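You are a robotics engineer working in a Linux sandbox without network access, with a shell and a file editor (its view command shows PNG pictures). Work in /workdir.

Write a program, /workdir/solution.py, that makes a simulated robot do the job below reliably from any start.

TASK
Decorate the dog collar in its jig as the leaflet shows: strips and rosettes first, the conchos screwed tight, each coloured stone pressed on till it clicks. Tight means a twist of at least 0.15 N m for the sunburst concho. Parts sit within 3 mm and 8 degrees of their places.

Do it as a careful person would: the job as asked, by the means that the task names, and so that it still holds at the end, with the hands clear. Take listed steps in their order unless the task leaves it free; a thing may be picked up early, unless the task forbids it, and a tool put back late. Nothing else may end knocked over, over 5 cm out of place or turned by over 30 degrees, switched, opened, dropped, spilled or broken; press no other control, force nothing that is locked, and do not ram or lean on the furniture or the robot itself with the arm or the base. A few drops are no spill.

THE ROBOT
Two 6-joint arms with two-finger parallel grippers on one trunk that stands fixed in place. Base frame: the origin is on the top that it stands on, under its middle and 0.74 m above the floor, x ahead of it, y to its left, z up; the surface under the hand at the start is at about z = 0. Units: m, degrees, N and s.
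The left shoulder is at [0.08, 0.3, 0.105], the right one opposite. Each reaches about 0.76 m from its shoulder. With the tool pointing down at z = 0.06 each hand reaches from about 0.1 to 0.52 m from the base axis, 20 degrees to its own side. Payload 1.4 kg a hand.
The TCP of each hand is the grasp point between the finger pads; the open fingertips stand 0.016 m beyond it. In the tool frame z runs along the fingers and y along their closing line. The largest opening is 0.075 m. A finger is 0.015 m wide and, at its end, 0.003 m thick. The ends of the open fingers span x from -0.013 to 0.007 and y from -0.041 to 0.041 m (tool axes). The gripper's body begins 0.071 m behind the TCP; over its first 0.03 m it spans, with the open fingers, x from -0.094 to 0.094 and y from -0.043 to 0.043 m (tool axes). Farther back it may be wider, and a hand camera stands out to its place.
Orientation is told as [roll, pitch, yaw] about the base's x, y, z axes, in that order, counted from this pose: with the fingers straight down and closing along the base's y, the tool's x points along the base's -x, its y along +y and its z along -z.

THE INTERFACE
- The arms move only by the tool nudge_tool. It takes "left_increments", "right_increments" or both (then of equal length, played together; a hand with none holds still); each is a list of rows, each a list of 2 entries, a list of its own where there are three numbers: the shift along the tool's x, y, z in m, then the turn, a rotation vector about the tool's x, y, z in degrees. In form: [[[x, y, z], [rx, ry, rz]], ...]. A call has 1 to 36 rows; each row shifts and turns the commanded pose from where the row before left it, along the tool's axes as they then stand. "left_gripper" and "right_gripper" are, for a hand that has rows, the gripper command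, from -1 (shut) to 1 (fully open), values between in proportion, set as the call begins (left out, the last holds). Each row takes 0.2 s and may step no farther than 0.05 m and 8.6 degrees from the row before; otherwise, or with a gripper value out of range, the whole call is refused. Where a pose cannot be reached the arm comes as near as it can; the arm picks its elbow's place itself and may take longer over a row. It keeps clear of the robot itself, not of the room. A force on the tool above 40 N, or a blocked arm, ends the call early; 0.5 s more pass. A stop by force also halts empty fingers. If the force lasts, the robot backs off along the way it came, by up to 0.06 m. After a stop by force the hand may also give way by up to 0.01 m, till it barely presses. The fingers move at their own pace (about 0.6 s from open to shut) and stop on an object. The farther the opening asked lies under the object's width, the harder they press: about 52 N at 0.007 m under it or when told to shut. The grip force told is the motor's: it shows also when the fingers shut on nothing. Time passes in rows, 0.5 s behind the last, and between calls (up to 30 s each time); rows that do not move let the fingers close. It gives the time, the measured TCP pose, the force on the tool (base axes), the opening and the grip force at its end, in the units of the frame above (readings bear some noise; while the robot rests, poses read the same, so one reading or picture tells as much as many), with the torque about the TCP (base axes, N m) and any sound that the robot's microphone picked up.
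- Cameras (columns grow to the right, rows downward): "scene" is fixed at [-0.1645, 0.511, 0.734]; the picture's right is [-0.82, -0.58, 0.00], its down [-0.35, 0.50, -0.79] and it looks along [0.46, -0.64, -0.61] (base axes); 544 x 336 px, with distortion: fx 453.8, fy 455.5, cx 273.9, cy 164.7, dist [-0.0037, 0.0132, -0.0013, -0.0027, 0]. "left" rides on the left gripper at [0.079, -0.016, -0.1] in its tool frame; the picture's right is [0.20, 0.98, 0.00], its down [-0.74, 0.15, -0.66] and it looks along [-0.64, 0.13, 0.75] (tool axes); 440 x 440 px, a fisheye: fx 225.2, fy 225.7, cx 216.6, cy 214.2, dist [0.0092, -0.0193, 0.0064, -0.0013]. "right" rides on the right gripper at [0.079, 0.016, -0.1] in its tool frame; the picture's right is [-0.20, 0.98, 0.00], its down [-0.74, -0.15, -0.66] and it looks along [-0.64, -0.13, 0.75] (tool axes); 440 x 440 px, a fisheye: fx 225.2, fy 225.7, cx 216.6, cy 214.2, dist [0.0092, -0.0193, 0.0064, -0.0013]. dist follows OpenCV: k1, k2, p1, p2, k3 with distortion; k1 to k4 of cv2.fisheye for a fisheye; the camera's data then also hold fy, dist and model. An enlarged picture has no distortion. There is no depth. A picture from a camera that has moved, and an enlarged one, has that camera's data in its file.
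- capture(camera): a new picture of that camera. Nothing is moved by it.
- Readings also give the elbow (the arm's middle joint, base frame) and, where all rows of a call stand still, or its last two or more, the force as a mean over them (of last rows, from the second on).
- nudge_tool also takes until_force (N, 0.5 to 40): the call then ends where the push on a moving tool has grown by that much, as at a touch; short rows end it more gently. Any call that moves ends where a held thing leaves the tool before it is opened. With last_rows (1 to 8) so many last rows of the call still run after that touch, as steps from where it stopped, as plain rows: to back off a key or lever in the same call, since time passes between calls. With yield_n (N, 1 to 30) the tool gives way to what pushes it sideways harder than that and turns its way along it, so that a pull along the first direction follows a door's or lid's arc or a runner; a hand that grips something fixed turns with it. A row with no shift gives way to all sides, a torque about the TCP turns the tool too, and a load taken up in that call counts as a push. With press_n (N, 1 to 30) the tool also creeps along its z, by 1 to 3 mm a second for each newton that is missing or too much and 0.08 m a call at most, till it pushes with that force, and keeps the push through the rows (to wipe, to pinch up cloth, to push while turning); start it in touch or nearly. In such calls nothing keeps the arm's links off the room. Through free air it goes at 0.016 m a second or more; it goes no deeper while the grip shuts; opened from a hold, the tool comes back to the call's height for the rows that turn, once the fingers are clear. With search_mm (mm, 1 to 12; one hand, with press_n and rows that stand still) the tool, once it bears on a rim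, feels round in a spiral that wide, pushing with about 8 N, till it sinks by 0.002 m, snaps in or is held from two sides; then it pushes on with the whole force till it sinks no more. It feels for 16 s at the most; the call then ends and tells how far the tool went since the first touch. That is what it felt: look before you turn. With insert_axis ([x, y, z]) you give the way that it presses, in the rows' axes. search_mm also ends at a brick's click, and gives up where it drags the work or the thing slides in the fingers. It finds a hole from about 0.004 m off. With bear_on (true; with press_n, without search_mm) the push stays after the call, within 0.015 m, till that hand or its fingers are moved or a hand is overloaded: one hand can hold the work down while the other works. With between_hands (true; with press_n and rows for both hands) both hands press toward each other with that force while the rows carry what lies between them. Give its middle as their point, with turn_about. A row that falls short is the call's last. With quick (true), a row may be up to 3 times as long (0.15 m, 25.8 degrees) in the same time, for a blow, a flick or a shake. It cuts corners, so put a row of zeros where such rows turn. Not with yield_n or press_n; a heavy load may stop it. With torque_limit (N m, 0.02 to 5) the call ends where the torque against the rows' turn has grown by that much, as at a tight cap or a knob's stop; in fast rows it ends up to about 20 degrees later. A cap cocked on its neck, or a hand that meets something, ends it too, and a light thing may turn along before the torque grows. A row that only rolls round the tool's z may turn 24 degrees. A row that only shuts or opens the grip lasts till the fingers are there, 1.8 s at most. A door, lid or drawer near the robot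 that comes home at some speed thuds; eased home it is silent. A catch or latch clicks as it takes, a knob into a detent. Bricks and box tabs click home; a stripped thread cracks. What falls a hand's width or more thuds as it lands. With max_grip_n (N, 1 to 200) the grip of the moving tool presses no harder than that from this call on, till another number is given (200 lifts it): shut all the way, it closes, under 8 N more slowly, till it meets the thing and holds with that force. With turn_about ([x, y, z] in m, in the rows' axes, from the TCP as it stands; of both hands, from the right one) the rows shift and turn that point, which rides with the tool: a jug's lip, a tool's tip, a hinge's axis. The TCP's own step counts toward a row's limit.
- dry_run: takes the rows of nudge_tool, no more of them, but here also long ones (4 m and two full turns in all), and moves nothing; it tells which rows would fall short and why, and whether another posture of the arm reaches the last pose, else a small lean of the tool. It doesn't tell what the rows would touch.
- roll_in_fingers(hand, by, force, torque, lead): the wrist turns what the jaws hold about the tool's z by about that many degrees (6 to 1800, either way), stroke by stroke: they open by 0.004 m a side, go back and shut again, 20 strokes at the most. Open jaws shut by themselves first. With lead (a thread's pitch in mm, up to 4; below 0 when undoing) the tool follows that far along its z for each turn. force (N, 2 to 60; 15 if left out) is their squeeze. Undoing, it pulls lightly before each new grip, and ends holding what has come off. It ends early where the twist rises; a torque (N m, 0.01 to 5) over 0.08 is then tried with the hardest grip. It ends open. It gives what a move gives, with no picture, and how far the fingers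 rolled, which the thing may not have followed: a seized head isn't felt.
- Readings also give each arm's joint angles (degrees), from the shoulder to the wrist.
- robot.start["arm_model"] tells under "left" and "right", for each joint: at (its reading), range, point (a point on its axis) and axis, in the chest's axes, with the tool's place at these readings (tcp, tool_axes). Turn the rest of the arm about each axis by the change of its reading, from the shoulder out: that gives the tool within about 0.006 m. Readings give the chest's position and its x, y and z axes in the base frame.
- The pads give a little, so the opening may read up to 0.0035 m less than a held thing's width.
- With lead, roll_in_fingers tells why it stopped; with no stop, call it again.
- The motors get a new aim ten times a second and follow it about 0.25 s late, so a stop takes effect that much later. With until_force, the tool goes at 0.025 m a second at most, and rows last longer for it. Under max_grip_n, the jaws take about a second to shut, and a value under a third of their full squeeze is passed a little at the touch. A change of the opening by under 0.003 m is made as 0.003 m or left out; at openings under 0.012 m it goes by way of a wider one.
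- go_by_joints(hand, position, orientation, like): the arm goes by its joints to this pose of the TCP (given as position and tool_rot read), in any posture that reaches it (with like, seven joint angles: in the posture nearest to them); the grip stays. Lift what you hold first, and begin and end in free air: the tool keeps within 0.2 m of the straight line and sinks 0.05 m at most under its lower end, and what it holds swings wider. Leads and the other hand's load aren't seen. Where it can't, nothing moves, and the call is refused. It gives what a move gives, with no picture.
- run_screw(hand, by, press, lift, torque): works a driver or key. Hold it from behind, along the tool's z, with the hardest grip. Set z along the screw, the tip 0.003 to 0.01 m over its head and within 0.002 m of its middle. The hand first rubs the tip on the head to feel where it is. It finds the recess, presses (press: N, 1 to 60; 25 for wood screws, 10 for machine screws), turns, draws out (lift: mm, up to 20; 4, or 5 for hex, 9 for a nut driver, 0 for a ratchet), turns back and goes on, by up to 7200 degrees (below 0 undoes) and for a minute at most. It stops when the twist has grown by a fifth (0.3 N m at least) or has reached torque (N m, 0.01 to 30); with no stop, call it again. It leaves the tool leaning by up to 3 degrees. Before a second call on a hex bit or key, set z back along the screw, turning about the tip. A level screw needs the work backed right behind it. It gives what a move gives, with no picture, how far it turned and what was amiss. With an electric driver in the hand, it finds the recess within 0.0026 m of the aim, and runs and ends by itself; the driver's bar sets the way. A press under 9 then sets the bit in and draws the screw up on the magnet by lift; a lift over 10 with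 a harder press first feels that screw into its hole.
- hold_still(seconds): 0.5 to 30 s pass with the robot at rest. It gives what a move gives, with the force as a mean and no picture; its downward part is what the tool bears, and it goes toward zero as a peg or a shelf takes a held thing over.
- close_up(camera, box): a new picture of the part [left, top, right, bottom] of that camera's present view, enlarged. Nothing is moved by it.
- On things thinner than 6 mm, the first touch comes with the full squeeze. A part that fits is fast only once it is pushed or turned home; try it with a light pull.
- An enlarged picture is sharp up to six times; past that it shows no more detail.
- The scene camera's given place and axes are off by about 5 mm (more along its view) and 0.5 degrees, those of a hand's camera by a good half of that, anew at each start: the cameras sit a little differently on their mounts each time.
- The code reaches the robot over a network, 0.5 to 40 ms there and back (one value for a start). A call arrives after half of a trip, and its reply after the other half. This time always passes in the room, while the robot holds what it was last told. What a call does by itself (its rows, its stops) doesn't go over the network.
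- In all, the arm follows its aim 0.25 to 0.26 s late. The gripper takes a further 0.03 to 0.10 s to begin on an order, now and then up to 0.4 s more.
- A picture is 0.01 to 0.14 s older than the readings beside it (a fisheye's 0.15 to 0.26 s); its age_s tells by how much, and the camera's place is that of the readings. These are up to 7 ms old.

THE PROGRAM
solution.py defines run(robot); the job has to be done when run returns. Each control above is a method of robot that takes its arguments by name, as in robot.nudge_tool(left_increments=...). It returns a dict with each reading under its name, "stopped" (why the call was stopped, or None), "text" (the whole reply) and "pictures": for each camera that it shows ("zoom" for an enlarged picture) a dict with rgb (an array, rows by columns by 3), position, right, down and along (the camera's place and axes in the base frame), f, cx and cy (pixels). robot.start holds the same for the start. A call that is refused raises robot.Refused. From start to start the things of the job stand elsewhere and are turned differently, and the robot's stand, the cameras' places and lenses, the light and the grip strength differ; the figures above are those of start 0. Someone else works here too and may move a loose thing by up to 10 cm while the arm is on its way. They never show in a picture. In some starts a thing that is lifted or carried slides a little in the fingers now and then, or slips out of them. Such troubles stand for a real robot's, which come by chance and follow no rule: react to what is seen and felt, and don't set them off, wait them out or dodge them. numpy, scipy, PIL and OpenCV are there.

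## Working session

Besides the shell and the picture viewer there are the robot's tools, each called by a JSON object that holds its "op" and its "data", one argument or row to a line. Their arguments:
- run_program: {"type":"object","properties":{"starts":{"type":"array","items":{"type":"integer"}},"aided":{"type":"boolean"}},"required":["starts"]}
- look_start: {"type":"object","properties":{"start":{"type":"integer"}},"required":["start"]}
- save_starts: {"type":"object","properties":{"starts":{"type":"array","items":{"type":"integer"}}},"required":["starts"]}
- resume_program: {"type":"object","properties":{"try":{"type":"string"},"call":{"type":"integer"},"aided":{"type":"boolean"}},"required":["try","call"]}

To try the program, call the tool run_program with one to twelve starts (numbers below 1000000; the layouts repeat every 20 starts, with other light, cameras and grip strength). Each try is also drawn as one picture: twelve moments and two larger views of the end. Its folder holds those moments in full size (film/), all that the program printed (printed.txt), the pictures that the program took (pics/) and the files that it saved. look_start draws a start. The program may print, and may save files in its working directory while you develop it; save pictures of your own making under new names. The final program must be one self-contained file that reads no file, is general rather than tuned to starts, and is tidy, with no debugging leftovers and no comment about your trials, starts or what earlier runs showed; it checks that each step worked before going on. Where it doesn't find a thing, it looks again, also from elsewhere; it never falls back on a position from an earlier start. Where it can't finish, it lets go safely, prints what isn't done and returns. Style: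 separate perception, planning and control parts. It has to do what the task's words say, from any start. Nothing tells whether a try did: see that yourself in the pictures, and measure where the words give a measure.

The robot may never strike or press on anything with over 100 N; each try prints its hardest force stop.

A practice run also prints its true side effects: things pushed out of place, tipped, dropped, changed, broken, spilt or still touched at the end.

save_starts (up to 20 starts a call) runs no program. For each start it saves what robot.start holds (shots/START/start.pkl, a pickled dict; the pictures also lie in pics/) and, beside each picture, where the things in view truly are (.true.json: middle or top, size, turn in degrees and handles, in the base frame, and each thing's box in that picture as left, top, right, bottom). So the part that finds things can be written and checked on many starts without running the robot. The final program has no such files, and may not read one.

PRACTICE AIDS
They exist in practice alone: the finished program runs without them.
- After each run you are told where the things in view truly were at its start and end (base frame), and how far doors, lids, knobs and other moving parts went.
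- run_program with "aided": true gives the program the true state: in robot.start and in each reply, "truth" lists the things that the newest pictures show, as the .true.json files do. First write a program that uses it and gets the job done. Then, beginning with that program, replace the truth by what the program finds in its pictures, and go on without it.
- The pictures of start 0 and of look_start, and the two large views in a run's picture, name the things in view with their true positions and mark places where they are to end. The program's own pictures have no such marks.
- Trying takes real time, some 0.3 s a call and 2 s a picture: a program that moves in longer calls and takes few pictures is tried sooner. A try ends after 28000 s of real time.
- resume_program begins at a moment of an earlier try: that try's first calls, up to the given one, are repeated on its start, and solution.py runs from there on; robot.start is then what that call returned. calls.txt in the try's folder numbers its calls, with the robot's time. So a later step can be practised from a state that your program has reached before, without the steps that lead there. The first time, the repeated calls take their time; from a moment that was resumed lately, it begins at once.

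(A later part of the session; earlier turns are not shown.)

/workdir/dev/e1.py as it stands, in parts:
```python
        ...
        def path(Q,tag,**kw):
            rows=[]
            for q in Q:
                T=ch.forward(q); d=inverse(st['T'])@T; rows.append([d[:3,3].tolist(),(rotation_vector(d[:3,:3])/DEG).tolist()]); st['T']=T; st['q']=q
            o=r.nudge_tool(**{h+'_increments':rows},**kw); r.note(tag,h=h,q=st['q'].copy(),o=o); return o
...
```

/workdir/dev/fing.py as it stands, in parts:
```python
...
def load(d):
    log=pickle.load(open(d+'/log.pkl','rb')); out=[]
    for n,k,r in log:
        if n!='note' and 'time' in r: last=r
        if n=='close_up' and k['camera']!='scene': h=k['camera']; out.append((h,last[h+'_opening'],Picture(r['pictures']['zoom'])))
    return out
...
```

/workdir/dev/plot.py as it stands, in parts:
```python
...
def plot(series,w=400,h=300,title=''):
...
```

```bash
cd /workdir; cat src/c_picture.py
```

```text
# ======================================================================================
# Perception
# ======================================================================================

class Picture:
    """One picture and its lens. Points are given in the camera's frame."""

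    def __init__(self, data):
        self.rgb = np.asarray(data["rgb"], np.float32)
        self.focal = np.array([data["f"], data.get("fy") or data["f"]])
        self.centre = np.array([data["cx"], data["cy"]])
        self.size = np.array(self.rgb.shape[1::-1])
        self.fisheye = data.get("model") == "fisheye"
        self.distortion = data.get("dist")
        self.stated_pose = pose(data["position"],
                                np.array([data["right"], data["down"], data["along"]]).T)

    def bend(self, angles):
        k, square = self.distortion, angles ** 2
        return angles * (1 + square * (k[0] + square * (k[1] + square * (k[2] + square * k[3]))))

    def project(self, points):
        plane, depth = points[..., :2], points[..., 2:]
        if self.fisheye:
            radius = np.maximum(np.linalg.norm(plane, axis=-1, keepdims=True), 1e-12)
            return self.centre + self.focal * plane / radius * self.bend(
                np.minimum(np.arctan2(radius, depth), 1.4))
        plane = plane / np.maximum(depth, 1e-3)
        if self.distortion is not None:
            k1, k2, p1, p2, k3 = self.distortion
            square = np.minimum((plane ** 2).sum(-1, keepdims=True), 1.0)
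            plane = (plane * (1 + square * (k1 + square * (k2 + square * k3)))
                     + 2 * plane * (plane @ [[p2], [p1]]) + square * [p2, p1])
        return self.centre + self.focal * plane

    def rays(self, pixels):
        plane = (np.asarray(pixels, float) - self.centre) / self.focal
        if not self.fisheye:
            return unit(np.concatenate([plane, np.ones_like(plane[..., :1])], -1))
        bent = np.linalg.norm(plane, axis=-1, keepdims=True)
        angles = 2 * bent - self.bend(bent)
        return np.concatenate([unit(plane) * np.sin(angles), np.cos(angles)], -1)

    def shows(self, pixels, border=3.0):
        inside = ((pixels > border) & (pixels < self.size - 1 - border)).all(-1)
        if self.fisheye:
            inside &= np.linalg.norm((pixels - self.centre) / self.focal, axis=-1) < 1.0
        return inside

    def sample(self, pixels, image=None):
        pixels = np.asarray(pixels, np.float32)
        grid = pixels.reshape(len(pixels), -1, 2)
        values = cv2.remap(self.rgb if image is None else image, grid, None, cv2.INTER_LINEAR,
                           borderMode=cv2.BORDER_REPLICATE)
        return values.reshape(pixels.shape[:-1] + (-1,))

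    def find_edges(self, pixels, normals, colours, reach):
        """Seeks along each normal for a fall of its colour: the offset and the steepness."""
        step, rim = 0.5, 6
        offsets = step * np.arange(-np.ceil(reach / step) - rim, np.ceil(reach / step) + rim + 1)
        lines = pixels[:, None] + offsets[:, None] * normals[:, None]
        aside = normals[:, None, ::-1] * [1.2, -1.2]
        profile = sum(self.sample(lines + side * aside) for side in (-1, 0, 1)) / 3
        fall = -gaussian_filter1d((profile * colours[:, None]).sum(-1), max(1.6, reach / 5),
                                  axis=1, order=1)[:, rim - 1:1 - rim] / step
        offsets = offsets[rim:-rim]
        before, here, after = fall[:, :-2], fall[:, 1:-1], fall[:, 2:]
        peaks = np.where((here >= before) & (here > after), np.maximum(here, 0), 0)
        best = (np.sqrt(peaks) * np.exp(-0.5 * (offsets / reach) ** 2)).argmax(1)
        at = np.arange(len(best)), best
        curvature = np.minimum(before[at] - 2 * here[at] + after[at], -1e-6)
        fine = np.clip(0.5 * (before[at] - after[at]) / curvature, -1, 1)
        return offsets[best] + step * fine, peaks[at]


@dataclass
class Look:
    """Pictures from one place of a camera, the widest first, and what hides things there."""

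    pictures: list
    camera: np.ndarray
    blockers: list = field(default_factory=list)

    @property
    def eye(self):
        return self.camera[:3, 3]

    def local(self, points):
        return (points - self.eye) @ self.camera[:3, :3]

    def hidden(self, points, margin=0.5 * MM):
        """Whether a blocker, a solid with its pose in the camera's frame, hides each point."""
        local, hidden = self.local(points), np.zeros(len(points), bool)
        for solid, frame in self.blockers:
            into = inverse(frame)
            hidden |= solid.hides(into[:3, 3], apply(into, local), margin)
        return hidden

    def on_level(self, picture, pixels, height):
        """Where the rays through these pixels meet a level plane."""
        rays = picture.rays(pixels) @ self.camera[:3, :3].T
        return self.eye + rays * ((height - self.eye[2]) / np.minimum(rays[..., 2:], -1e-3))

    def measure(self, edges, reach, pivot):
        """Seeks each edge in the sharpest picture that shows it.

        Gives for each edge in view how its place in the picture changes with a twist about
        the pivot, how far off it was found (both in pixels), and the steepness there.
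        """
        edges = edges[~self.hidden(edges.points, 0.5 * MM + 0.3 * reach)]
        rows = [np.empty((0, 9))]
        for picture in sorted(self.pictures, key=lambda p: -p.focal[0]):
            shown = picture.shows(picture.project(self.local(edges.points)))
            if not shown.any():
                continue
            seen, edges = edges[shown], edges[~shown]
            pixels = picture.project(self.local(seen.points))
            slopes = np.stack([picture.project(self.local(seen.points + 1e-5 * axis)) - pixels
                               for axis in np.eye(3)], -1) / 1e-5
            normals = unit(np.einsum("nij,nj->ni", slopes, seen.along))[:, ::-1] * [1, -1]
            pulls = np.einsum("ni,nij->nj", normals, slopes)
            sides = np.where((pulls * seen.outward).sum(1, keepdims=True) < 0, -1, 1)
            span = max(1.5, reach * picture.focal[0] / np.linalg.norm(pivot - self.eye))
            offsets, steepness = picture.find_edges(pixels, normals * sides, seen.colour, span)
            pulls *= sides
            rows.append(np.c_[pulls, np.cross(seen.points - pivot, pulls), offsets,
                              steepness * max(1.0, span / 8), np.full(len(seen), span)])
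        return np.vstack(rows)


@dataclass
class Fit:
    """A rigid motion that lays a shape on the pictures, and how well they bear it out."""

    motion: np.ndarray
    information: np.ndarray
    in_view: int
    matched: int

    @property
    def support(self):
        return self.matched / max(self.in_view, 1)


def fit_edges(looks, edges_from, pivot, covariance, reaches):
    """Moves a shape till its edges, as edges_from(eye) gives them, meet those in the looks.

    The covariance is that of the shape's twist about the pivot beforehand; the reaches
    tell, round by round, how far from its place an edge is sought.
    """
    prior, twist = np.linalg.inv(covariance), np.zeros(6)
    for reach in reaches:
        moved = motion(twist, pivot)
        rows = np.vstack([look.measure(edges_from(apply(inverse(moved), look.eye)).moved(moved),
                                       reach, apply(moved, pivot)) for look in looks])
        found = rows[rows[:, 7] > 1.5]
        slopes, offsets, noise = found[:, :6], found[:, 6], np.maximum(0.5, found[:, 8] / 4)
        trust = 0.3 * np.minimum(1.0, found[:, 7] / 6) / noise ** 2
        step = np.zeros(6)
        for softness in (4, 2, 1, 1, 1):
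            weights = trust / (1 + ((offsets - slopes @ step) / (softness * noise)) ** 2)
            information = slopes.T @ (slopes * weights[:, None])
            step = np.linalg.solve(information + prior,
                                   slopes.T @ (weights * offsets) - prior @ twist)
        twist = twist_of(motion(step, apply(moved, pivot)) @ moved, pivot)
    matched = (np.abs(offsets - slopes @ step) < 1.6 * noise) & (found[:, 7] > 3)
    return Fit(motion(twist, pivot), information, len(rows), int(matched.sum()))


# --------------------------------------------------------------------------------------
# Finding the bench, and the cameras on it
# --------------------------------------------------------------------------------------

def colour_features(rgb):
    """Brightness and two measures of hue, all of which only shift with the light."""
    logs = np.log(np.asarray(rgb, np.float32) + 12)
    return logs @ np.array([[0.3, 1.0, 1.5], [0.4, 0.0, -3.0], [0.3, -1.0, 1.5]], np.float32)


def level_grid(xs, ys, spacing, height):
    x, y = np.meshgrid(np.arange(*xs, spacing), np.arange(*ys, spacing), indexing="ij")
    return np.stack([x, y, np.full(x.shape, height)], -1)


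def find_bench(look):
    """The bench's pose in the look's frame, from a top view of the table, and its score."""
    spacing, picture = 4 * MM, look.pictures[0]
    table = level_grid((-0.1, 0.72), (-0.8, 0.8), spacing, 0.01)
    pixels = picture.project(look.local(table))
    view = colour_features(picture.sample(pixels))
    shown = picture.shows(pixels)
    view[~shown] = np.median(view[shown], axis=0)
    best = (-1.0, np.eye(4))
    for yaw in np.arange(-30, 31, 2) * DEG:
        turned = pose(axes=rotation(yaw * UP))
        corners = apply(turned, rectangle((-0.05, 0.185), (-0.3, 0.275), 0))
        spans = np.c_[corners.min(0), corners.max(0)]
        patch = level_grid(spans[0], spans[1], spacing, 0)
        on_bench = apply(inverse(turned), patch)
        model = colour_features(Bench.paint(on_bench))
        inside = within(on_bench, ((-0.05, 0.185), (-0.3, 0.275))).astype(np.float32)
        model = (model - model[inside > 0].mean(0)) * inside[..., None]
        scores = cv2.matchTemplate(view, model, cv2.TM_CCOEFF_NORMED) / np.sqrt(inside.mean())
        at = np.unravel_index(scores.argmax(), scores.shape)
        if scores[at] > best[0]:
            best = (float(scores[at]), shifted(turned, (table[at] - patch[0, 0]) * [1, 1, 0]))
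    return best[1], best[0]


def match_bench(look, pivot, covariance):
    """The motion of the bench, within the covariance, that best matches its colours."""
    picture, random = look.pictures[0], np.random.default_rng(0)
    points = random.uniform([-0.06, -0.32, 0], [0.2, 0.29, 0], (3000, 3))
    points[:, 2] = Bench.height(points)
    points = points[picture.shows(picture.project(look.local(points)), 15)
                    & ~look.hidden(points, 8 * MM)
                    & (np.linalg.norm(points - look.eye, axis=1) < 0.45)][:500]
    if len(points) < 100:
        return np.eye(4)
    model = colour_features(Bench.paint(points))
    model = unit((model - model.mean(0)).ravel())
    prior, mean, scatter = np.linalg.inv(covariance), np.zeros(6), 1.5 * covariance
    for blur, count in ((5, 1500), (4, 700), (3, 500), (2, 400), (1.5, 300), (1.2, 300), (1, 300)):
        image = colour_features(cv2.GaussianBlur(picture.rgb, (0, 0), blur))
        twists = random.multivariate_normal(mean, scatter, count)
        turns = Rotation.from_rotvec(twists[:, 3:]).as_matrix().transpose(0, 2, 1)
        places = pivot + twists[:, None, :3] + (points - pivot) @ turns
        seen = picture.sample(picture.project(look.local(places)), image)
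        scores = unit((seen - seen.mean(1, keepdims=True)).reshape(count, -1)) @ model
        scores -= 0.002 * np.einsum("ni,ij,nj->n", twists, prior, twists)
        elite = twists[np.argsort(-scores)[:25]]
        mean, scatter = elite[:10].mean(0), 1.3 * np.cov(elite.T) + 0.002 * covariance
    return motion(mean, pivot)


class ArmModel:
    """Where the tool and its camera truly are for given joint readings, learnt from looks.

    The unknowns are an offset of each joint, a shift of the arm's foot, a turn of the
    tool and the sag of shoulder and elbow. What the newest look shows beyond them is
    kept as a correction.
    """

    DOUBT = np.r_[np.array([2, 1, 1, 4, 4, 4]) * DEG, 0.02, 0.03, 0.012, np.full(3, 0.3 * DEG),
                  np.full(2, 1.5 * DEG)]
    ROUGHNESS = spread(0.7 * MM, 0.15 * DEG)

    def __init__(self, chain, base, mount):
        self.chain, self.base, self.mount = chain, base, mount
        self.values, self.covariance = np.zeros(len(self.DOUBT)), np.diag(self.DOUBT ** 2)
        self.correction = np.eye(4)
        self.sightings = []

    def levers(self, joints):
        tool, _, points = self.chain.solve(joints)
        return np.linalg.norm(tool[:2, 3] - points[1:3, :2], axis=1) - 0.25

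    def offsets(self, joints):
        return self.values[:6] + np.r_[0, self.values[12:] * self.levers(joints), 0, 0, 0]

    def plain(self, joints):
        return (shifted(self.base, self.values[6:9])
                @ self.chain.forward(joints + self.offsets(joints))
                @ pose(axes=rotation(self.values[9:12])))

    def tool(self, joints):
        return self.correction @ self.plain(joints)

    def joints_for(self, tool, near=None):
        goal = (inverse(self.correction @ shifted(self.base, self.values[6:9])) @ tool
                @ pose(axes=rotation(-self.values[9:12])))
        true = self.chain.backward(goal, None if near is None else near + self.values[:6])
        return None if true is None else true - self.offsets(true - self.values[:6])

    def jacobian(self, joints):
        """How the tool's twist in the bench frame follows the joints."""
        return np.kron(np.eye(2), self.base[:3, :3]) @ self.chain.jacobian(joints + self.values[:6])

    def sensitivity(self, joints):
        by_joints = self.jacobian(joints)
        by_turn = np.vstack([np.zeros((3, 3)), self.plain(joints)[:3, :3]])
        return np.c_[by_joints, np.eye(6, 3), by_turn, by_joints[:, 1:3] * self.levers(joints)]

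    def uncertainty(self, joints):
        slopes = self.sensitivity(joints)
        return slopes @ self.covariance @ slopes.T + self.ROUGHNESS

    def learn(self, joints, camera, information):
        """Takes in where a look found the camera, with that finding's information."""
        weight = np.linalg.inv(np.linalg.inv(information + np.linalg.inv(spread(0.05, 0.2)))
                               + self.ROUGHNESS)
        self.sightings = [old for old in self.sightings[-80:]
                          if np.abs(old[0] - joints).max() > 4 * DEG] + [(joints, camera, weight)]
        for _ in range(3 if len(self.sightings) < 8 else 1):
            normal, pull = np.diag(self.DOUBT ** -2.0), -self.values / self.DOUBT ** 2
            for posture, seen, weight in self.sightings:
                slopes = self.sensitivity(posture)
                error = difference(seen @ inverse(self.mount), self.plain(posture))
                if len(self.sightings) > 6:
                    weight = weight / (1 + error @ weight @ error / 30)
                normal, pull = normal + slopes.T @ weight @ slopes, pull + slopes.T @ weight @ error
            self.covariance = np.linalg.inv(normal)
            self.values = self.values + self.covariance @ pull
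        self.correction = camera @ inverse(self.mount) @ inverse(self.plain(joints))


def slide_bench(look, doubt):
    """The shift of the bench along its length that best matches its colours."""
    picture = look.pictures[0]
    points = level_grid((-0.032, 0.168), (-0.42, 0.4), 4 * MM, 0.0).reshape(-1, 3)
    points[:, 2] = Bench.height(points * [1, 0, 0])
    pixels = picture.project(look.local(points))
    shown = picture.shows(pixels) & ~look.hidden(points, 4 * MM)
    if shown.sum() < 200:
        return np.eye(4)
    points, seen = points[shown], colour_features(picture.sample(pixels[shown]))
    seen = unit((seen - seen.mean(0)).ravel())

    def score(shift):
        model = colour_features(Bench.paint(points - [0, shift, 0]))
        return seen @ unit((model - model.mean(0)).ravel()) - 0.001 * (shift / doubt) ** 2

    return pose([0, max(np.arange(-4 * doubt, 4 * doubt, 2 * MM), key=score), 0])


def locate_camera(look, pivot, covariance, edges_from):
    """Corrects the look's camera pose by the bench's edges; None where they don't fit."""
    def attempt(camera, reaches):
        trial = Look(look.pictures, camera, look.blockers)
        fit = fit_edges([trial], edges_from, pivot, 4 * covariance, np.array(reaches) * MM)
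        trial.camera = inverse(fit.motion) @ camera
        return fit, trial

    doubt = np.sqrt(np.linalg.eigvalsh(covariance[:3, :3]).max())
    tries = [attempt(look.camera, (4, 2, 1, 0.5, 0.3))] if doubt < 3 * MM else []
    if not tries or tries[0][0].support < 0.6:
        wider = covariance + spread(3 * MM, 0.7 * DEG)
        for start in (np.eye(4), match_bench(look, pivot, wider)):
            _, trial = attempt(inverse(start) @ look.camera, (10, 7, 4, 2, 1))
            slide = slide_bench(trial, max(doubt, 4 * MM))
            tries.append(attempt(inverse(slide) @ trial.camera, (4, 2, 1, 0.5, 0.3)))
    fit, trial = max(tries, key=lambda tried: tried[0].matched)
    if fit.support < (0.45 if doubt < 3 * MM else 0.65) or fit.matched < 60:
        return None
    look.camera = trial.camera
    return fit


def fit_mount(pictures, opening, mount):
    """The camera's true pose on the hand, from pictures of the fingers; None if they fail."""
    tips = Gripper.TIP * UP
    fit = fit_edges([Look(pictures, mount)], lambda eye: Gripper.edges(opening, eye), tips,
                    spread(3 * MM, 0.3 * DEG), np.array([7, 6, 4, 2.5, 1.5, 0.8, 0.4, 0.3]) * MM)
    return inverse(fit.motion) @ mount if fit.support > 0.65 else None
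```

```bash
cd /workdir; cat src/f_hand.py; cat dev/harness.py; cat dev/e2.py; cat dev/common.py
```

```text
# ======================================================================================
# Control
# ======================================================================================

class Trouble(Exception):
    """A step didn't go as planned."""


class Hand:
    """One arm with its gripper and camera. Tool poses are true ones, in the bench frame."""

    # The angle by which friction holds each joint off its aim, and each joint's stiffness.
    SLACK = np.array([0.3, 0.8, 0.5, 0.62, 0.58, 0.42]) * DEG
    STIFFNESS = np.array([80.0, 80.0, 80.0, 10.0, 10.0, 10.0])
    MOST_ROWS = 36

    def __init__(self, robot, name, bench):
        self.robot, self.name = robot, name
        self.chain = Chain(robot.start, name)
        self.read(robot.start)
        self.aim = self.joints
        self.bias = np.zeros(6)
        self.heard = ""
        self.lens = Picture(robot.start["pictures"][name])
        mount = inverse(self.chain.forward(self.joints)) @ self.lens.stated_pose
        self.model = ArmModel(self.chain, inverse(bench), mount)

    # ---- readings

    def read(self, reply):
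        told = Rotation.from_euler("xyz", reply[self.name + "_tool_rot"], degrees=True)
        rounded = np.array(reply[self.name + "_joint angles"])[Chain.JOINTS] * DEG
        exact = self.chain.backward(
            pose(reply[self.name + "_position"], told.as_matrix() @ TOOL_DOWN), rounded)
        self.joints = rounded if exact is None else exact
        self.opening = reply[self.name + "_opening"]
        self.reply = reply

    @property
    def tool(self):
        return self.model.tool(self.joints)

    def joints_for(self, tool, near=None):
        joints = self.model.joints_for(tool, self.joints if near is None else near)
        if joints is None or self.chain.margin(joints) < 0:
            raise Trouble(f"the {self.name} hand can't reach a pose")
        return joints

    # ---- moves

    def jump(self, tool):
        """Goes to the pose by the robot's own path, which also tells what the arm aims at."""
        self.aim = self.model.joints_for(tool)
        goal = self.chain.forward(self.aim)
        turn = Rotation.from_matrix(goal[:3, :3] @ TOOL_DOWN).as_euler("xyz", degrees=True)
        self.read(self.robot.go_by_joints(hand=self.name, position=goal[:3, 3].tolist(),
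                                          orientation=turn.tolist()))

    def play(self, postures, **options):
        """Aims the joints at these postures in turn, 0.2 s each; tells why it was stopped."""
        for first in range(0, len(postures), self.MOST_ROWS):
            rows, last = [], self.chain.forward(self.aim)
            for self.aim in postures[first:first + self.MOST_ROWS]:
                frame = self.chain.forward(self.aim)
                step, last = inverse(last) @ frame, frame
                rows.append([step[:3, 3].tolist(), (rotation_vector(step[:3, :3]) / DEG).tolist()])
            self.read(self.robot.nudge_tool(**{self.name + "_increments": rows}, **options))
            if self.reply["stopped"]:
                self.aim = self.joints
                return self.reply["stopped"]
        return None

    def ramp(self, start, end, stride=0.03, turn=6 * DEG):
        """Postures from one to another, with the tool's place on a straight line."""
        first, last = self.chain.forward(start), self.chain.forward(end)
        shift = last[:3, 3] - first[:3, 3]
        count = int(max(np.linalg.norm(shift) / stride, np.abs(end - start).max() / turn,
                        np.linalg.norm(difference(last, first)[3:]) / turn)) + 1
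        postures = []
        for share in np.arange(1, count + 1) / count:
            between = start + share * (end - start)
            frame = self.chain.forward(between)
            frame[:3, 3] = first[:3, 3] + share * shift
            straight = self.chain.backward(frame, between)
            fits = straight is not None and self.chain.margin(straight) > 0
            postures.append(straight if fits else between)
        return postures

    def travel(self, *tools, stride=0.03, **options):
        postures = [self.aim]
        for tool in tools:
            goal = self.model.joints_for(tool)
            postures += self.ramp(postures[-1], goal, stride)
        return self.play(postures[1:] + [postures[-1]], **options)

    def quiver(self, joints):
        """A swing of all joints across their slack that leaves the tool's place nearly still."""
        signs = np.array([[1 - 2 * (code >> i & 1) for i in range(6)] for code in range(32)])
        swings = signs * self.SLACK
        shifts = swings @ self.model.jacobian(joints)[:3].T
        return swings[np.linalg.norm(shifts * [1, 1, 2], axis=1).argmin()]

    def shake_in(self, joints, strength=1.7, swings=14):
        """Postures that quiver ever less about these joints, so that friction lets them centre."""
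        quiver = self.quiver(joints)
        sizes = np.linspace(strength, 0.6, swings) * (-1) ** np.arange(swings)
        return [joints + size * quiver for size in sizes for _ in range(2)] + [joints] * 2

    def settle(self, tool, tolerance=0.5 * MM, tries=4):
        """Brings the tool to a nearby pose in free air, as exactly as the joints allow."""
        goal = self.joints_for(tool)
        for _ in range(tries):
            self.play(self.ramp(self.aim, goal + self.bias, 0.01) + self.shake_in(goal + self.bias))
            self.bias = np.clip(self.bias + 0.6 * (goal - self.joints), -0.6 * DEG, 0.6 * DEG)
            if np.linalg.norm(difference(tool, self.tool)[:3]) < tolerance:
                break

    def set_opening(self, opening, **options):
        command = float(np.clip(2 * opening / Gripper.FULL_OPENING - 1, -1, 1))
        return self.play([self.aim] * 5, **{self.name + "_gripper": command}, **options)

    # ---- pictures

    def blockers(self):
        frame = inverse(self.model.mount)
        return [(solid, frame) for solid in Gripper.fingers(self.opening) + [Gripper.BODY]]

    def zoom(self, camera, point, radius):
        """An enlarged picture of a ball about the point, for the camera at that pose."""
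        local = apply(inverse(camera), point)
        size = float(self.lens.size.min())
        half = np.clip(self.lens.focal[0] * radius / np.linalg.norm(local), size / 12, size / 4)
        middle = np.clip(self.lens.project(local), half, size - half)
        box = np.r_[middle - half, middle + half].tolist()
        return Picture(self.robot.close_up(camera=self.name, box=box)["pictures"]["zoom"])

    def look(self, zooms=(), edges_from=Bench().edges, blockers=()):
        """Takes pictures, wide and enlarged, and finds in them where the camera is."""
        tool = self.tool
        camera = tool @ self.model.mount
        pictures = [Picture(self.robot.capture(camera=self.name)["pictures"][self.name])]
        pictures += [self.zoom(camera, point, radius) for point, radius in zooms]
        look = Look(pictures, camera, self.blockers() + list(blockers))
        look.fit = locate_camera(look, tool[:3, 3], self.model.uncertainty(self.joints), edges_from)
        if look.fit:
            self.model.learn(self.joints, look.camera, look.fit.information)
        return look

    def calibrate_mount(self):
        mount = self.model.mount
        pictures = [self.zoom(mount, np.array([0, side * self.opening / 2, 3 * MM]), 0.026)
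                    for side in (-1, 1)]
        found = fit_mount(pictures, self.opening, mount)
        if found is not None:
            self.model.mount = found
        return found is not None

# ---- dev harness
import pickle as _pickle, time as _time, traceback as _tb
class Rec:
    def __init__(s,robot):
        s.robot=robot; s.log=[('start',{},robot.start)]; s.Refused=robot.Refused; s.start=robot.start; s.n=0; s.truth=robot.start.get('truth')
    def __getattr__(s,n):
        def f(**k):
            r=getattr(s.robot,n)(**k); s.n+=1
            if r.get('truth') is not None: s.truth=r['truth']
            s.log.append((n,k,r)); return r
        return f
    def note(s,name,**k): s.log.append(('note',name,k))
    def save(s,name='log.pkl'): _pickle.dump(s.log,open(name,'wb'))
np.set_printoptions(suppress=True,linewidth=200,precision=2)
def run(robot):
    global REC
    REC=Rec(robot)
    try: main(REC)
    except Exception: print(_tb.format_exc())
    finally: REC.save()
ORG=[(.19,-.10),(.24,.05),(.24,-.05),(.19,-.15),(.24,-.05),(.19,-.20),(.24,.05),(.19,0),(.19,-.10),(.24,-.15),(.19,-.10),(.19,0),(.24,0),(.19,0),(.24,-.05),(.24,.05),(.24,-.15),(.24,.05),(.24,0),(.24,-.15)]
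def down(p,yaw=0,pitch=0): return pose(p,rotation(UP*yaw*DEG)@rotation([0,-pitch*DEG,0])@TOOL_DOWN)
def main(r):
    ros=sorted([t['centre'] for t in r.start['truth'] if 'rosette' in t['name']],key=lambda c:c[1])
    org=np.array([ros[0][0]-0.085,ros[0][1]+0.215,0])
    p=Picture(r.start['pictures']['scene']); B,sc=find_bench(Look([p],p.stated_pose)); print('scene',(B[:3,3]-org)/MM,sc)
    things=[(t['name'],np.array(t['centre'])-org,t) for t in r.start['truth'] if t['name'] in('stone stud','sunburst concho','leather rosette','leather overlay strip')]
    for name,sg in (('right',-1),('left',1)):
        h=Hand(r,name,B); home=h.tool
        def look(tag,zooms=(),**k):
            P=h.model.plain(h.joints); l=h.look(zooms)
            print(name[0],tag,'FAIL' if not l.fit else (difference(h.tool,P)/[MM,MM,MM,DEG,DEG,DEG],round(l.fit.support,2)))
            r.note('look',tag=tag,h=name,q=h.joints,look=dict(pictures=[x.__dict__ for x in l.pictures],camera=l.camera),mount=h.model.mount,opening=h.opening,ok=bool(l.fit),**k)
        def ok(T):
            q=h.model.joints_for(T); return q is not None and h.chain.margin(q)>3*DEG and -0.5<q[1]<1.3
        h.jump(shifted(home,[-0.03,0,0.04]))
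        h.travel(down([0.07,sg*0.22,0.16],0,5)); look('survey')
        h.travel(down([0.08,sg*0.13,0.10],0,0)); look('fingers'); m0=h.model.mount
        print('mount',h.calibrate_mount(),difference(h.model.mount,m0)/[MM,MM,MM,DEG,DEG,DEG]); look('fingers')
        for y,yaw in ((0.16,0),(0.128,70),(0.096,-70),(0.054,0),(0.054,-90*sg),(0.0,-45*sg)):
            T=down([0,sg*y,0.06],yaw)
            if not ok(T): continue
            h.travel(T); pt=np.array([0,sg*y,0.02]); look('pin',[(pt,0.022),(pt,0.06)],target=pt)
        h.travel(shifted(h.tool,[0,0,0.04]))
        for n,c,t in things:
            if c[1]*sg<0: continue
            az=np.degrees(np.arctan2(*(c+org-[0.06,0.3*sg,0])[1::-1]))
            for yaw,pitch in ((az+40,0),(az,10),(az,20)):
                T=down(c+[-0.01,0,0.05],yaw,pitch)
                if ok(T) and ok(shifted(T,[0,0,0.03])) and (c[0]<0.15 or pitch>15): break
            else: continue
            h.travel(shifted(h.tool,[0,0,0.01]),shifted(T,[0,0,0.03]),T); look(n,[(c,0.062 if 'strip' in n else 0.024)],target=c,truth=t)
        h.travel(shifted(h.tool,[0,0,0.05]),down([0.07,sg*0.2,0.15],0,5),home)
        print(h.model.values/np.r_[[DEG]*6,[MM]*3,[DEG]*5])
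import sys,pickle,time,glob
exec(''.join(open(f).read() for f in sorted(glob.glob('/workdir/src/[a-z]_*.py'))))
from scipy.optimize import least_squares
np.set_printoptions(suppress=True,linewidth=200,precision=2)
U=np.array([MM]*3+[DEG]*3)
def mkpic(d):
    p=Picture.__new__(Picture); p.__dict__.update(d); p.rgb=np.asarray(p.rgb,np.float32); return p
def mklook(k):
    return Look([mkpic(d) for d in k['look']['pictures']],k['look']['camera'],[(s,inverse(k['mount'])) for s in Gripper.fingers(k['opening'])+[Gripper.BODY]])
def notes(pattern,name='look'):
    out=[]
    for d in sorted(glob.glob('/workdir/runs/'+pattern)):
        try: log=pickle.load(open(d+'/log.pkl','rb'))
        except FileNotFoundError: continue
        for n,k,r in log:
            if n=='note' and k==name: r['dir']=d.split('/')[-1]; out.append(r)
    return out
def show(look,i,edges=None,crop=None,size=None,gamma=0.8,label=None):
    p=look.pictures[i]; im=(255*(np.clip(p.rgb[:,:,::-1],0,255)/255)**gamma).astype(np.uint8); o=np.zeros(2)
    if crop is not None:
        c=p.project(look.local(crop[0])); r=crop[1]*p.focal[0]/np.linalg.norm(crop[0]-look.eye); o=np.round(c-r); n=int(2*r)
        im=cv2.warpAffine(im,np.array([[1,0,-o[0]],[0,1,-o[1]]]),(n,n))
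    s=(size or im.shape[1])/im.shape[1]; im=cv2.resize(im,None,fx=s,fy=s,interpolation=cv2.INTER_CUBIC if s>1 else cv2.INTER_AREA)
    if size: im=cv2.resize(im,(size,size))
    if edges is not None:
        e=edges[~look.hidden(edges.points)]
        for u in p.project(look.local(e.points)):
            u=(u-o+.5)*s-.5
            if abs(u).max()<3000: cv2.circle(im,tuple(np.round(u*8).astype(int)),6,(0,255,0),-1,cv2.LINE_AA,3)
    if label: cv2.putText(im,label,(2,12),0,0.4,(0,255,255),1)
    return im
def sheet(ims,cols,name='/workdir/pics/m1.png'):
    ims=list(ims); ims+=[np.zeros_like(ims[0])]*(-len(ims)%cols)
    cv2.imwrite(name,np.vstack([np.hstack(ims[i:i+cols]) for i in range(0,len(ims),cols)]))
def measure_idx(look,edges,reach,pivot):
    """dev version: returns index, pulls, offsets, steepness"""
    idx=np.arange(len(edges)); keep=~look.hidden(edges.points,0.7*MM); out=[]
    for picture in sorted(look.pictures,key=lambda p:-p.focal[0]):
        shown=keep&picture.shows(picture.project(look.local(edges.points))); keep&=~shown
        if not shown.any(): continue
        r=Look([picture],look.camera).measure(edges[shown],reach,pivot); out.append(np.c_[r,idx[shown]])
    return np.vstack(out) if out else np.zeros((0,10))
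def bundle(items,make,v0,sd,reaches,names=None):
    """items: dict(look, frame, cov, pivot); make(v,item)->shape with edges(eye); frames get refined"""
    v=np.array(v0,float); sd=np.array(sd,float)
    for it in items: it['tw']=np.zeros(6)
    for reach in reaches:
        H=np.diag(sd**-2.); g=-(v-v0)/sd**2; keep=[]; allr=[]; cache={}
        def shapes(it):
            key=it.get('key')
            if key not in cache: cache[key]=[make(v,it)]+[make(v+1e-3*np.eye(len(v))[j],it) for j in range(len(v))]
            return cache[key]
        for it in items:
            l=it['look']; F=motion(it['tw'],it['pivot'])@it['frame']; eye=apply(inverse(F),l.eye); S=shapes(it); e=S[0].edges(eye); ew=e.moved(F)
            r=measure_idx(l,ew,reach*MM,it['pivot']); it['n']=len(r); r=r[r[:,7]>2.5]; i=r[:,9].astype(int); D=[]
            for s in S[1:]:
                e2=s.edges(eye); D.append((((e2.points-e.points)@F[:3,:3].T)[i]*r[:,:3]).sum(1)/1e-3 if len(e2)==len(e) else np.zeros(len(i)))
            A=r[:,:6]; B=np.clip(np.array(D).T,-40,40); y=r[:,6]; nz=np.maximum(0.5,r[:,8]/4); Pi=np.linalg.inv(it['cov']); st=np.zeros(6)
            for soft in (3,2,1,1):
                w=np.minimum(1,r[:,7]/6)/nz**2/(1+((y-A@st)/(soft*nz))**2); Haa=A.T@(A*w[:,None])+Pi; ga=A.T@(w*y)-Pi@it['tw']; st=np.linalg.solve(Haa,ga)
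            Hab=A.T@(B*w[:,None]); X=np.linalg.solve(Haa,Hab); H+=B.T@(B*w[:,None])-Hab.T@X; g+=B.T@(w*y)-Hab.T@st; keep.append((st,X)); allr.append(y-A@st)
            it['support']=(abs(y-A@st)<0.8).sum()/max(it['n'],1); it['res']=(i,y-A@st,e)
        dv=np.linalg.solve(H,g); v+=dv
        for it,(st,X) in zip(items,keep): it['tw']=it['tw']+st-X@dv
    for it in items: it['fitted']=motion(it['tw'],it['pivot'])@it['frame']
    print('median res',np.median(abs(np.concatenate(allr))).round(3),'support',np.array([it['support'] for it in items]))
    print(' '.join('%s=%.2f(%.2f)'%t for t in zip(names or range(len(v)),v,np.sqrt(np.diag(np.linalg.inv(H))))))
    make(v,items[0]); return v
```

```bash
cd /workdir; head -60 truth20.txt; ls shots/0 shots/0/pics; cat runs/010_start24/printed.txt | head -40; ls runs/010_start24 runs/010_start24/film
```

```text
-- 0
   leather overlay strip (0.34, 0.042, 0.018) -87.0 0 [0.016, 0.019] 
   leather overlay strip (0.346, -0.282, 0.018) -90.0 0 [0.016, 0.019] 
   leather rosette (0.275, -0.315, 0.018) -90.0 0 [0.016, 0.019] 
   leather rosette (0.275, -0.025, 0.018) -90.0 0 [0.016, 0.019] 
   leather rosette (0.275, 0.095, 0.018) -90.0 0 [0.016, 0.019] 
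   stone stud (0.285, -0.231, 0.014) -171.0 0 [0.008, 0.02] 
   stone stud (0.309, -0.374, 0.006) -79.0 0 [0.0, 0.012] 
   stone stud (0.315, 0.143, 0.01) 160.0 38 [-0.002, 0.021] 
   stone stud (0.384, -0.301, 0.006) -111.0 0 [0.0, 0.012] 
   stone stud (0.39, -0.012, 0.006) 142.0 0 [0.0, 0.012] 
   stone stud (0.398, -0.194, 0.006) -45.0 0 [0.0, 0.012] 
   sunburst concho (0.235, -0.425, 0.005) -144.0 0 [0.0, 0.011] 
   sunburst concho (0.255, -0.162, 0.013) 159.0 0 [0.008, 0.019] 
   sunburst concho (0.257, 0.239, 0.005) 98.0 0 [0.0, 0.011] 
   others [('knurled pommel nut', (0.315, 0.305, 0.011)), ('steel butt ring', (0.32, 0.38, 0.005))]
-- 1
   leather overlay strip (0.385, -0.135, 0.018) -90.0 0 [0.016, 0.019] 
   leather overlay strip (0.395, 0.209, 0.018) -94.0 0 [0.016, 0.019] 
   leather rosette (0.325, -0.165, 0.018) -90.0 0 [0.016, 0.019] 
   leather rosette (0.325, 0.125, 0.018) -90.0 0 [0.016, 0.019] 
   leather rosette (0.325, 0.245, 0.018) -90.0 0 [0.016, 0.019] 
   stone stud (0.156, 0.174, 0.006) -171.0 0 [0.0, 0.012] 
   stone stud (0.303, -0.083, 0.014) -3.0 0 [0.008, 0.02] 
   stone stud (0.348, -0.026, 0.014) 173.0 0 [0.008, 0.02] 
   stone stud (0.351, -0.283, 0.006) 166.0 0 [0.0, 0.012] 
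   stone stud (0.426, -0.051, 0.006) 78.0 0 [0.0, 0.012] 
   stone stud (0.44, -0.011, 0.006) 160.0 0 [0.0, 0.012] 
   sunburst concho (0.332, 0.358, 0.005) 3.0 0 [0.0, 0.011] 
   sunburst concho (0.448, -0.139, 0.005) -163.0 0 [0.0, 0.011] 
   sunburst concho (0.456, -0.218, 0.005) -40.0 0 [0.0, 0.011] 
   others [('knurled pommel nut', (0.365, 0.455, 0.011)), ('leather handle ring', (0.29, 0.475, 0.007))]
-- 2
   leather overlay strip (0.379, -0.234, 0.018) -83.0 0 [0.016, 0.019] 
   leather overlay strip (0.383, 0.051, 0.014) -82.0 6 [0.008, 0.021] 
   leather rosette (0.325, -0.265, 0.018) -90.0 0 [0.016, 0.019] 
   leather rosette (0.325, 0.025, 0.018) -90.0 0 [0.016, 0.019] 
   leather rosette (0.325, 0.145, 0.018) -90.0 0 [0.016, 0.019] 
   stone stud (0.289, -0.219, 0.006) 2.0 0 [0.0, 0.012] 
   stone stud (0.344, -0.339, 0.006) 151.0 0 [0.0, 0.012] 
   stone stud (0.36, -0.031, 0.014) -167.0 0 [0.008, 0.02] 
   stone stud (0.445, -0.225, 0.006) -60.0 0 [0.0, 0.012] 
   stone stud (0.453, 0.016, 0.006) -134.0 0 [0.0, 0.012] 
   stone stud (0.46, 0.156, 0.006) 47.0 0 [0.0, 0.012] 
   sunburst concho (0.333, 0.258, 0.005) -148.0 0 [0.0, 0.011] 
   sunburst concho (0.336, -0.14, 0.013) -87.0 0 [0.008, 0.019] 
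   sunburst concho (0.341, -0.075, 0.013) -30.0 0 [0.008, 0.019] 
   others [('knurled pommel nut', (0.365, 0.355, 0.011)), ('leather handle ring', (0.29, 0.375, 0.007))]
-- 3
   leather overlay strip (0.334, 0.009, 0.018) -89.0 0 [0.016, 0.019] 
   leather overlay strip (0.337, -0.335, 0.018) -82.0 0 [0.016, 0.019] 
   leather rosette (0.275, -0.365, 0.018) -90.0 0 [0.016, 0.019] 
   leather rosette (0.275, -0.075, 0.018) -90.0 0 [0.016, 0.019] 
   leather rosette (0.275, 0.045, 0.018) -90.0 0 [0.016, 0.019] 
   stone stud (0.134, -0.032, 0.006) -23.0 0 [0.0, 0.012] 
   stone stud (0.266, -0.234, 0.014) -159.0 0 [0.008, 0.02] 
   stone stud (0.303, -0.249, 0.014) 28.0 0 [0.008, 0.02] 
   stone stud (0.306, -0.134, 0.014) 160.0 0 [0.008, 0.02] 
   stone stud (0.398, -0.097, 0.006) 107.0 0 [0.0, 0.012] 
   stone stud (0.412, 0.076, 0.006) 159.0 0 [0.0, 0.012] 
shots/0:
pics
start.pkl

shots/0/pics:
000_left.json
000_left.png
000_left.true.json
000_right.json
000_right.png
000_right.true.json
000_scene.json
000_scene.png
000_scene.true.json
scene [10. -2.  0.] 0.7490754127502441
Traceback (most recent call last):
  File "solution.py", line 901, in run
    try: main(REC)
         ~~~~^^^^^
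  File "solution.py", line 864, in main
    h.jump(shifted(home,[-0.03,0,0.04]))
    ~~~~~~^^^^^^^^^^^^^^^^^^^^^^^^^^^^^^
  File "solution.py", line 748, in jump
    self.read(self.robot.go_by_joints(hand=self.name, position=goal[:3, 3].tolist(),
              ~~~~~~~~~~~~~~~~~~~~~~~^^^^^^^^^^^^^^^^^^^^^^^^^^^^^^^^^^^^^^^^^^^^^^^
  File "solution.py", line 891, in f
    r=getattr(s.robot,n)(**k); s.n+=1
Refused: it found no way there; nothing moved

runs/010_start24:
film
film.png
log.pkl
pics
printed.txt
solution.py

runs/010_start24/film:
00_0s.png
01_0s.png
02_0s.png
03_0s.png
04_0s.png
05_0s.png
06_1s.png
07_1s.png
08_1s.png
09_1s.png
10_1s.png
11_1s.png
```

View /workdir/start0/pics/000_scene.png

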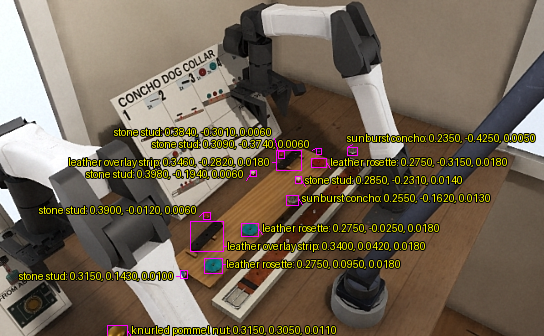

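```bash
cd /workdir; for d in 004_start0 006_start24 007_start0 008_start24; do echo "== $d"; awk '/^def main/,0' runs/$d/solution.py | head -60; done | cut -c1-220 | head -150
```

```text
== 004_start0
== 006_start24
== 007_start0
== 008_start24
```

```bash
cd /workdir; cat dev/stiff.py | head -40; cat dev/plot.py | head -40; head -c 2500 runs/007_start0/printed.txt
```

```text
import sys; sys.path.insert(0,'dev')
from kin import *
np.set_printoptions(suppress=True,linewidth=190,precision=3)
for d in ('runs/007_start0','runs/007_start24','runs/008_start24'):
  try: log=pickle.load(open(d+'/log.pkl','rb'))
  except Exception as e: print(e); continue
  for h in ('right','left'):
    k=Kin(log[0][2],h); p=None; D=[];T=[]
    for n,kw,r in log:
        if n=='go_by_joints' and kw['hand']==h: p=np.array(kw['position']); R=rpy2R(kw['orientation'])
        elif n=='nudge_tool' and h+'_increments' in kw and p is not None:
            for s,w in kw[h+'_increments']: p=p+R@s; R=R@Rot.from_rotvec(w,degrees=True).as_matrix()
        else: continue
        q=k.ik(np.array(r[h+'_position']),rpy2R(r[h+'_tool_rot']),np.radians(np.array(r[h+'_joint angles'])[J])); qc=k.ik(p,R,q)
        t,Rq,A,P=k.fk(q,True); Jm=np.vstack([np.cross(A,t-P).T,A.T])
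        D.append(qc-q); T.append(Jm.T@np.r_[r[h+'_force'],r[h+'_ft_torque']])
    if len(D)<8: continue
    D=np.array(D);T=np.array(T); print(d,h,len(D))
    for i in range(6):
        ok=abs(D[:,i])<0.04
        c=np.polyfit(D[ok,i],T[ok,i],1); print('  ',i,c,np.std(T[ok,i]-np.polyval(c,D[ok,i])).round(3),np.degrees(D[ok,i].std()).round(2))
import cv2, numpy as np
def plot(series,w=400,h=300,title=''):
    im=np.full((h,w,3),255,np.uint8); X=np.concatenate([s[0] for s in series]); Y=np.concatenate([s[1] for s in series])
    x0,x1,y0,y1=X.min(),X.max()+1e-9,Y.min(),Y.max()+1e-9
    cols=[(255,0,0),(0,0,255),(0,150,0),(0,0,0),(200,0,200),(0,160,200)]
    f=lambda x,y:(int(40+(x-x0)/(x1-x0)*(w-50)),int(h-20-(y-y0)/(y1-y0)*(h-40)))
    if y0<0<y1: cv2.line(im,f(x0,0),f(x1,0),(200,200,200))
    for s,c in zip(series,cols*5):
        P=[f(a,b) for a,b in zip(*s)]
        for a,b in zip(P,P[1:]): cv2.line(im,a,b,c,1)
        for a in P: cv2.circle(im,a,1,c,-1)
    for t,p in (('%.3g'%y1,(0,24)),('%.3g'%y0,(0,h-20)),('%.3g'%x0,(35,h-4)),('%.3g'%x1,(w-40,h-4)),(title,(60,12))): cv2.putText(im,t,p,0,0.4,(0,0,0),1)
    return im
```

```bash
cd /workdir; for d in 004_start0 006_start24 007_start0 008_start24; do echo "== $d"; wc -l runs/$d/solution.py; tail -32 runs/$d/solution.py | cut -c1-200; done | head -140; ls runs/007_start0
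```

```text
== 004_start0
21 runs/004_start0/solution.py
import numpy as np, os, sys, time
def show(tag,r,t0):
    print(tag,'dt=%.2f'%(time.time()-t0),'t',r.get('time'),r.get('right_position'),r.get('right_tool_rot'),r.get('right_force'),r.get('right_joint angles'),r['stopped'],list(r['pictures']))
def run(robot):
    Z=[[0,0,0],[0,0,0]]
    t0=time.time(); r=robot.nudge_tool(right_increments=[Z]); show('zero',r,t0); print(r['text']); print(r.keys())
    t0=time.time(); r=robot.nudge_tool(right_increments=[Z]); show('zero',r,t0)
    t0=time.time(); r=robot.nudge_tool(right_increments=[[[0.025,0.03,0],[0,0,0]]]*5,left_increments=[[[0.025,-0.015,0],[0,0,0]]]*5); show('go',r,t0)
    t0=time.time(); r=robot.capture(camera='right'); show('cap',r,t0); print(r['text'])
    t0=time.time(); r=robot.capture(camera='left'); show('cap',r,t0)
    t0=time.time(); r=robot.close_up(camera='right',box=[160,100,280,220]); show('zoom',r,t0); print({k:(v if k!='rgb' else v.shape) for k,v in r['pictures']['zoom'].items()})
    t0=time.time(); r=robot.hold_still(seconds=0.5); show('hold',r,t0); print(r['text'])
    for ax in range(3):
        for sg in (1,-1):
            for k in range(10):
                d=[0,0,0]; d[ax]=0.001*sg
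                t0=time.time(); r=robot.nudge_tool(right_increments=[[d,[0,0,0]]]); show('step %d %d'%(ax,sg),r,t0)
    t0=time.time(); r=robot.dry_run(right_increments=[[[0.2,0,0],[0,0,0]]]); print(r['text'])
    t0=time.time(); r=robot.go_by_joints(hand='right',position=[0.22,-0.15,0.08],orientation=[0,0,0]); show('joints',r,t0); print(r['text'])
    t0=time.time(); r=robot.capture(camera='right'); show('cap',r,t0)
    t0=time.time(); r=robot.capture(camera='scene'); show('cap',r,t0)
== 006_start24
74 runs/006_start24/solution.py
    r=Rec(robot)
    ros=sorted([t['centre'] for t in robot.start['truth'] if 'rosette' in t['name']],key=lambda c:c[1])
    x0=ros[0][0]-0.085; y0=ros[0][1]+0.205
    rng=np.random.default_rng(0)
    Z=[[0,0,0],[0,0,0]]
    for h,sg in (('right',-1),('left',1)):
        o='left' if h=='right' else 'right'
        r.go(o,[0.3,-sg*0.42,0.16])
        n=0
        while n<26:
            p=np.array([x0+rng.uniform(-0.02,0.15),y0+rng.uniform(-0.24,0.24),rng.uniform(0.065,0.14)])
            d=p[:2]-[0.06,sg*0.3]
            if not 0.17<np.linalg.norm(d)<0.42: continue
            az=np.degrees(np.arctan2(d[1],d[0]))
            rpy=[rng.uniform(-4,4),rng.uniform(-4,4),az+rng.uniform(-90,90)]
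            rows=r.rows(h,p,rpy2R(rpy))
            if len(rows)>34: continue
            t=r.dry_run(**{h+'_increments':rows})['text']
            if 'every row' not in t: print(p,rpy,t); continue
            r.nudge_tool(**{h+'_increments':rows+[Z]})
            r.capture(camera=h); n+=1
        r.go(h,[x0+0.09,sg*0.08+y0,0.08],(0,0,0))
        for g in (1,0.3,-0.04,-0.31,-0.57,-1):
            r.nudge_tool(**{h+'_increments':[Z]*3,h+'_gripper':g})
            print(g,r.last[h+'_opening'])
            r.close_up(camera=h,box=[127,125,307,305])
        r.close_up(camera=h,box=[180,150,254,224])
        pic=r.capture(camera='scene')['pictures']['scene']
        r.zoom('scene',pic,r.pose(h)[0]+[0,0,0.04],4)
        r.nudge_tool(**{h+'_increments':[Z]*3,h+'_gripper':1})
        r.go(h,[0.3,sg*0.3,0.16])
    r.save()
== 007_start0
91 runs/007_start0/solution.py
        for _ in range(20):
            t,Rq,A,P=s.fk(q,True); Jm=np.vstack([np.cross(A,t-P).T,A.T])
            e=np.r_[p-t,Rot.from_matrix(R@Rq.T).as_rotvec()]
            q+=np.linalg.solve(Jm,e)
            if abs(e).max()<1e-7: break
        return q
class JArm:
    def __init__(s,r,h): s.r=r; s.h=h; s.k=Kin(r.start,h)
    def q(s):
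        p,R=s.r.pose(s.h); return s.k.ik(p,R,np.radians(np.array(s.r.last[s.h+'_joint angles'])[J]))
    def home(s,p,rpy):
        s.r.go_by_joints(hand=s.h,position=list(p),orientation=list(rpy)); s.p=np.array(p,float); s.R=rpy2R(rpy); s.qc=s.k.ik(s.p,s.R,s.q())
    def path(s,Q,**kw):
        rows=[]
        for q in Q:
            p,R=s.k.fk(q); rows.append([(s.R.T@(p-s.p)).tolist(),np.degrees(Rot.from_matrix(s.R.T@R).as_rotvec()).tolist()]); s.p,s.R,s.qc=p,R,q
        return s.r.nudge_tool(**{s.h+'_increments':rows},**kw)
def run(robot):
    r=Rec(robot); out=[]
    for h,sg in (('right',-1),('left',1)):
        a=JArm(r,h); a.home([0.24,sg*0.14,0.07],[0,0,0]); q0=a.qc.copy()
        out.append((h,'home',a.qc,a.q(),r.last))
        for d in list(np.arange(0.15,1.8,0.15))+list(np.arange(1.8,-1.8,-0.15))+list(np.arange(-1.8,0.1,0.15)):
            a.path([q0+np.radians(d)*np.array([1,1,-1,1,1,1])]); out.append((h,'sweep',a.qc,a.q(),r.last))
        rng=np.random.default_rng(1)
        for n,amp,rep in ((8,1.0,1),(12,1.0,1),(8,1.0,2),(16,1.2,2),(8,1.6,1)):
          for t in range(6):
            qt=q0+np.radians(rng.uniform(-.5,.5,6))
            Q=[qt+np.radians(amp)*(1-i/n)*(-1)**i*np.array([.8,.8,.8,1.2,1.2,1.2])*np.array([1,1,-1,1,1,1]) for i in range(n) for _ in range(rep)]+[qt]
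            a.path(Q); out.append((h,'dither %d %g %d'%(n,amp,rep),a.qc,a.q(),r.last))
        a.home([0.3,sg*0.3,0.15],[0,0,0]); out.append((h,'home',a.qc,a.q(),r.last))
    pickle.dump(out,open('out.pkl','wb'))
== 008_start24
99 runs/008_start24/solution.py
    def q(s):
        p,R=s.r.pose(s.h); return s.k.ik(p,R,np.radians(np.array(s.r.last[s.h+'_joint angles'])[J]))
    def home(s,p,rpy):
        s.r.go_by_joints(hand=s.h,position=list(p),orientation=list(rpy)); s.p=np.array(p,float); s.R=rpy2R(rpy); s.qc=s.k.ik(s.p,s.R,s.q())
    def path(s,Q,**kw):
        rows=[]
        for q in Q:
            p,R=s.k.fk(q); rows.append([(s.R.T@(p-s.p)).tolist(),np.degrees(Rot.from_matrix(s.R.T@R).as_rotvec()).tolist()]); s.p,s.R,s.qc=p,R,q
        return s.r.nudge_tool(**{s.h+'_increments':rows},**kw)
def run(robot):
    r=Rec(robot); Z=[[0,0,0],[0,0,0]]
    def look(h,X,times,c=None):
        pic=r.capture(camera=h)['pictures'][h]; return r.zoom(h,pic,X,times)
    # start 24: posts at (0.24,-0.05)
    r.go('right',[0.34,-0.12,0.10]); r.go('right',[0.34,-0.08,0.065],right_gripper=-1)
    R=Rot.from_euler('z',-90,degrees=True).as_matrix()@Rot.from_euler('y',-35,degrees=True).as_matrix()@R_DOWN
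    r.go('left',[0.33,0.12,0.11],(0,0,-90))
    r.go('left',[0.33,0.03,0.10],R2rpy(R)); r.hold_still(seconds=0.5)
    p=r.pose('right')[0]
    r.capture(camera='left'); look('left',p,2); look('left',p,5)
    r.nudge_tool(right_increments=[Z]*4,right_gripper=1); look('left',p,3)
    r.close_up(camera='right',box=[120,150,200,230])
    r.go('right',[0.3,-0.3,0.15])
    r.go('left',[0.33,0.12,0.12],(0,0,-90))
    r.go('left',[0.31,0.02,0.05],R2rpy(R)); r.hold_still(seconds=0.5)
    look('left',[0.36,-0.055,0.014],6); look('left',[0.24,0.004,0.02],5); look('left',[0.24,0.046,0.02],5); look('left',[0.325,0.025,0.018],4)
    r.go('left',[0.3,0.15,0.12],(0,0,-90)); r.go('left',[0.3,0.25,0.12],(0,0,0))
    R=Rot.from_euler('y',-35,degrees=True).as_matrix()@R_DOWN
    r.go('left',[0.24,0.26,0.05],R2rpy(R)); r.hold_still(seconds=0.5)
    look('left',[0.275,0.232,0.005],5); look('left',[0.343,0.239,0.005],6); look('left',[0.397,0.115,0.018],3)
    r.go('left',[0.25,0.26,0.15])
    r.save()
calls.txt
film
film.png
out.pkl
pics
printed.txt
solution.py
```

```bash
cd /workdir; cat > dev/t8.py <<'E'
import sys; sys.path.insert(0,'dev')
import pickle,numpy as np,cv2
from plot import plot
ims=[]
for d in ('007_start0',):
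  out=pickle.load(open('runs/%s/out.pkl'%d,'rb'))
  for h in('right','left'):
    S=[o for o in out if o[0]==h and o[1]=='sweep']; c=np.degrees([o[2] for o in S]); q=np.degrees([o[3] for o in S]); c0=np.degrees([o[2] for o in out if o[0]==h][0])
    for j in range(6): ims.append(plot([(c[:,j]-c0[j],q[:,j]-c0[j])],300,260,'%s J%d'%(h,j+1)))
cv2.imwrite('pics/m1.png',np.vstack([np.hstack(ims[i:i+6]) for i in (0,6)]))
E
python3 dev/t8.py
```

```text
(no output)
```

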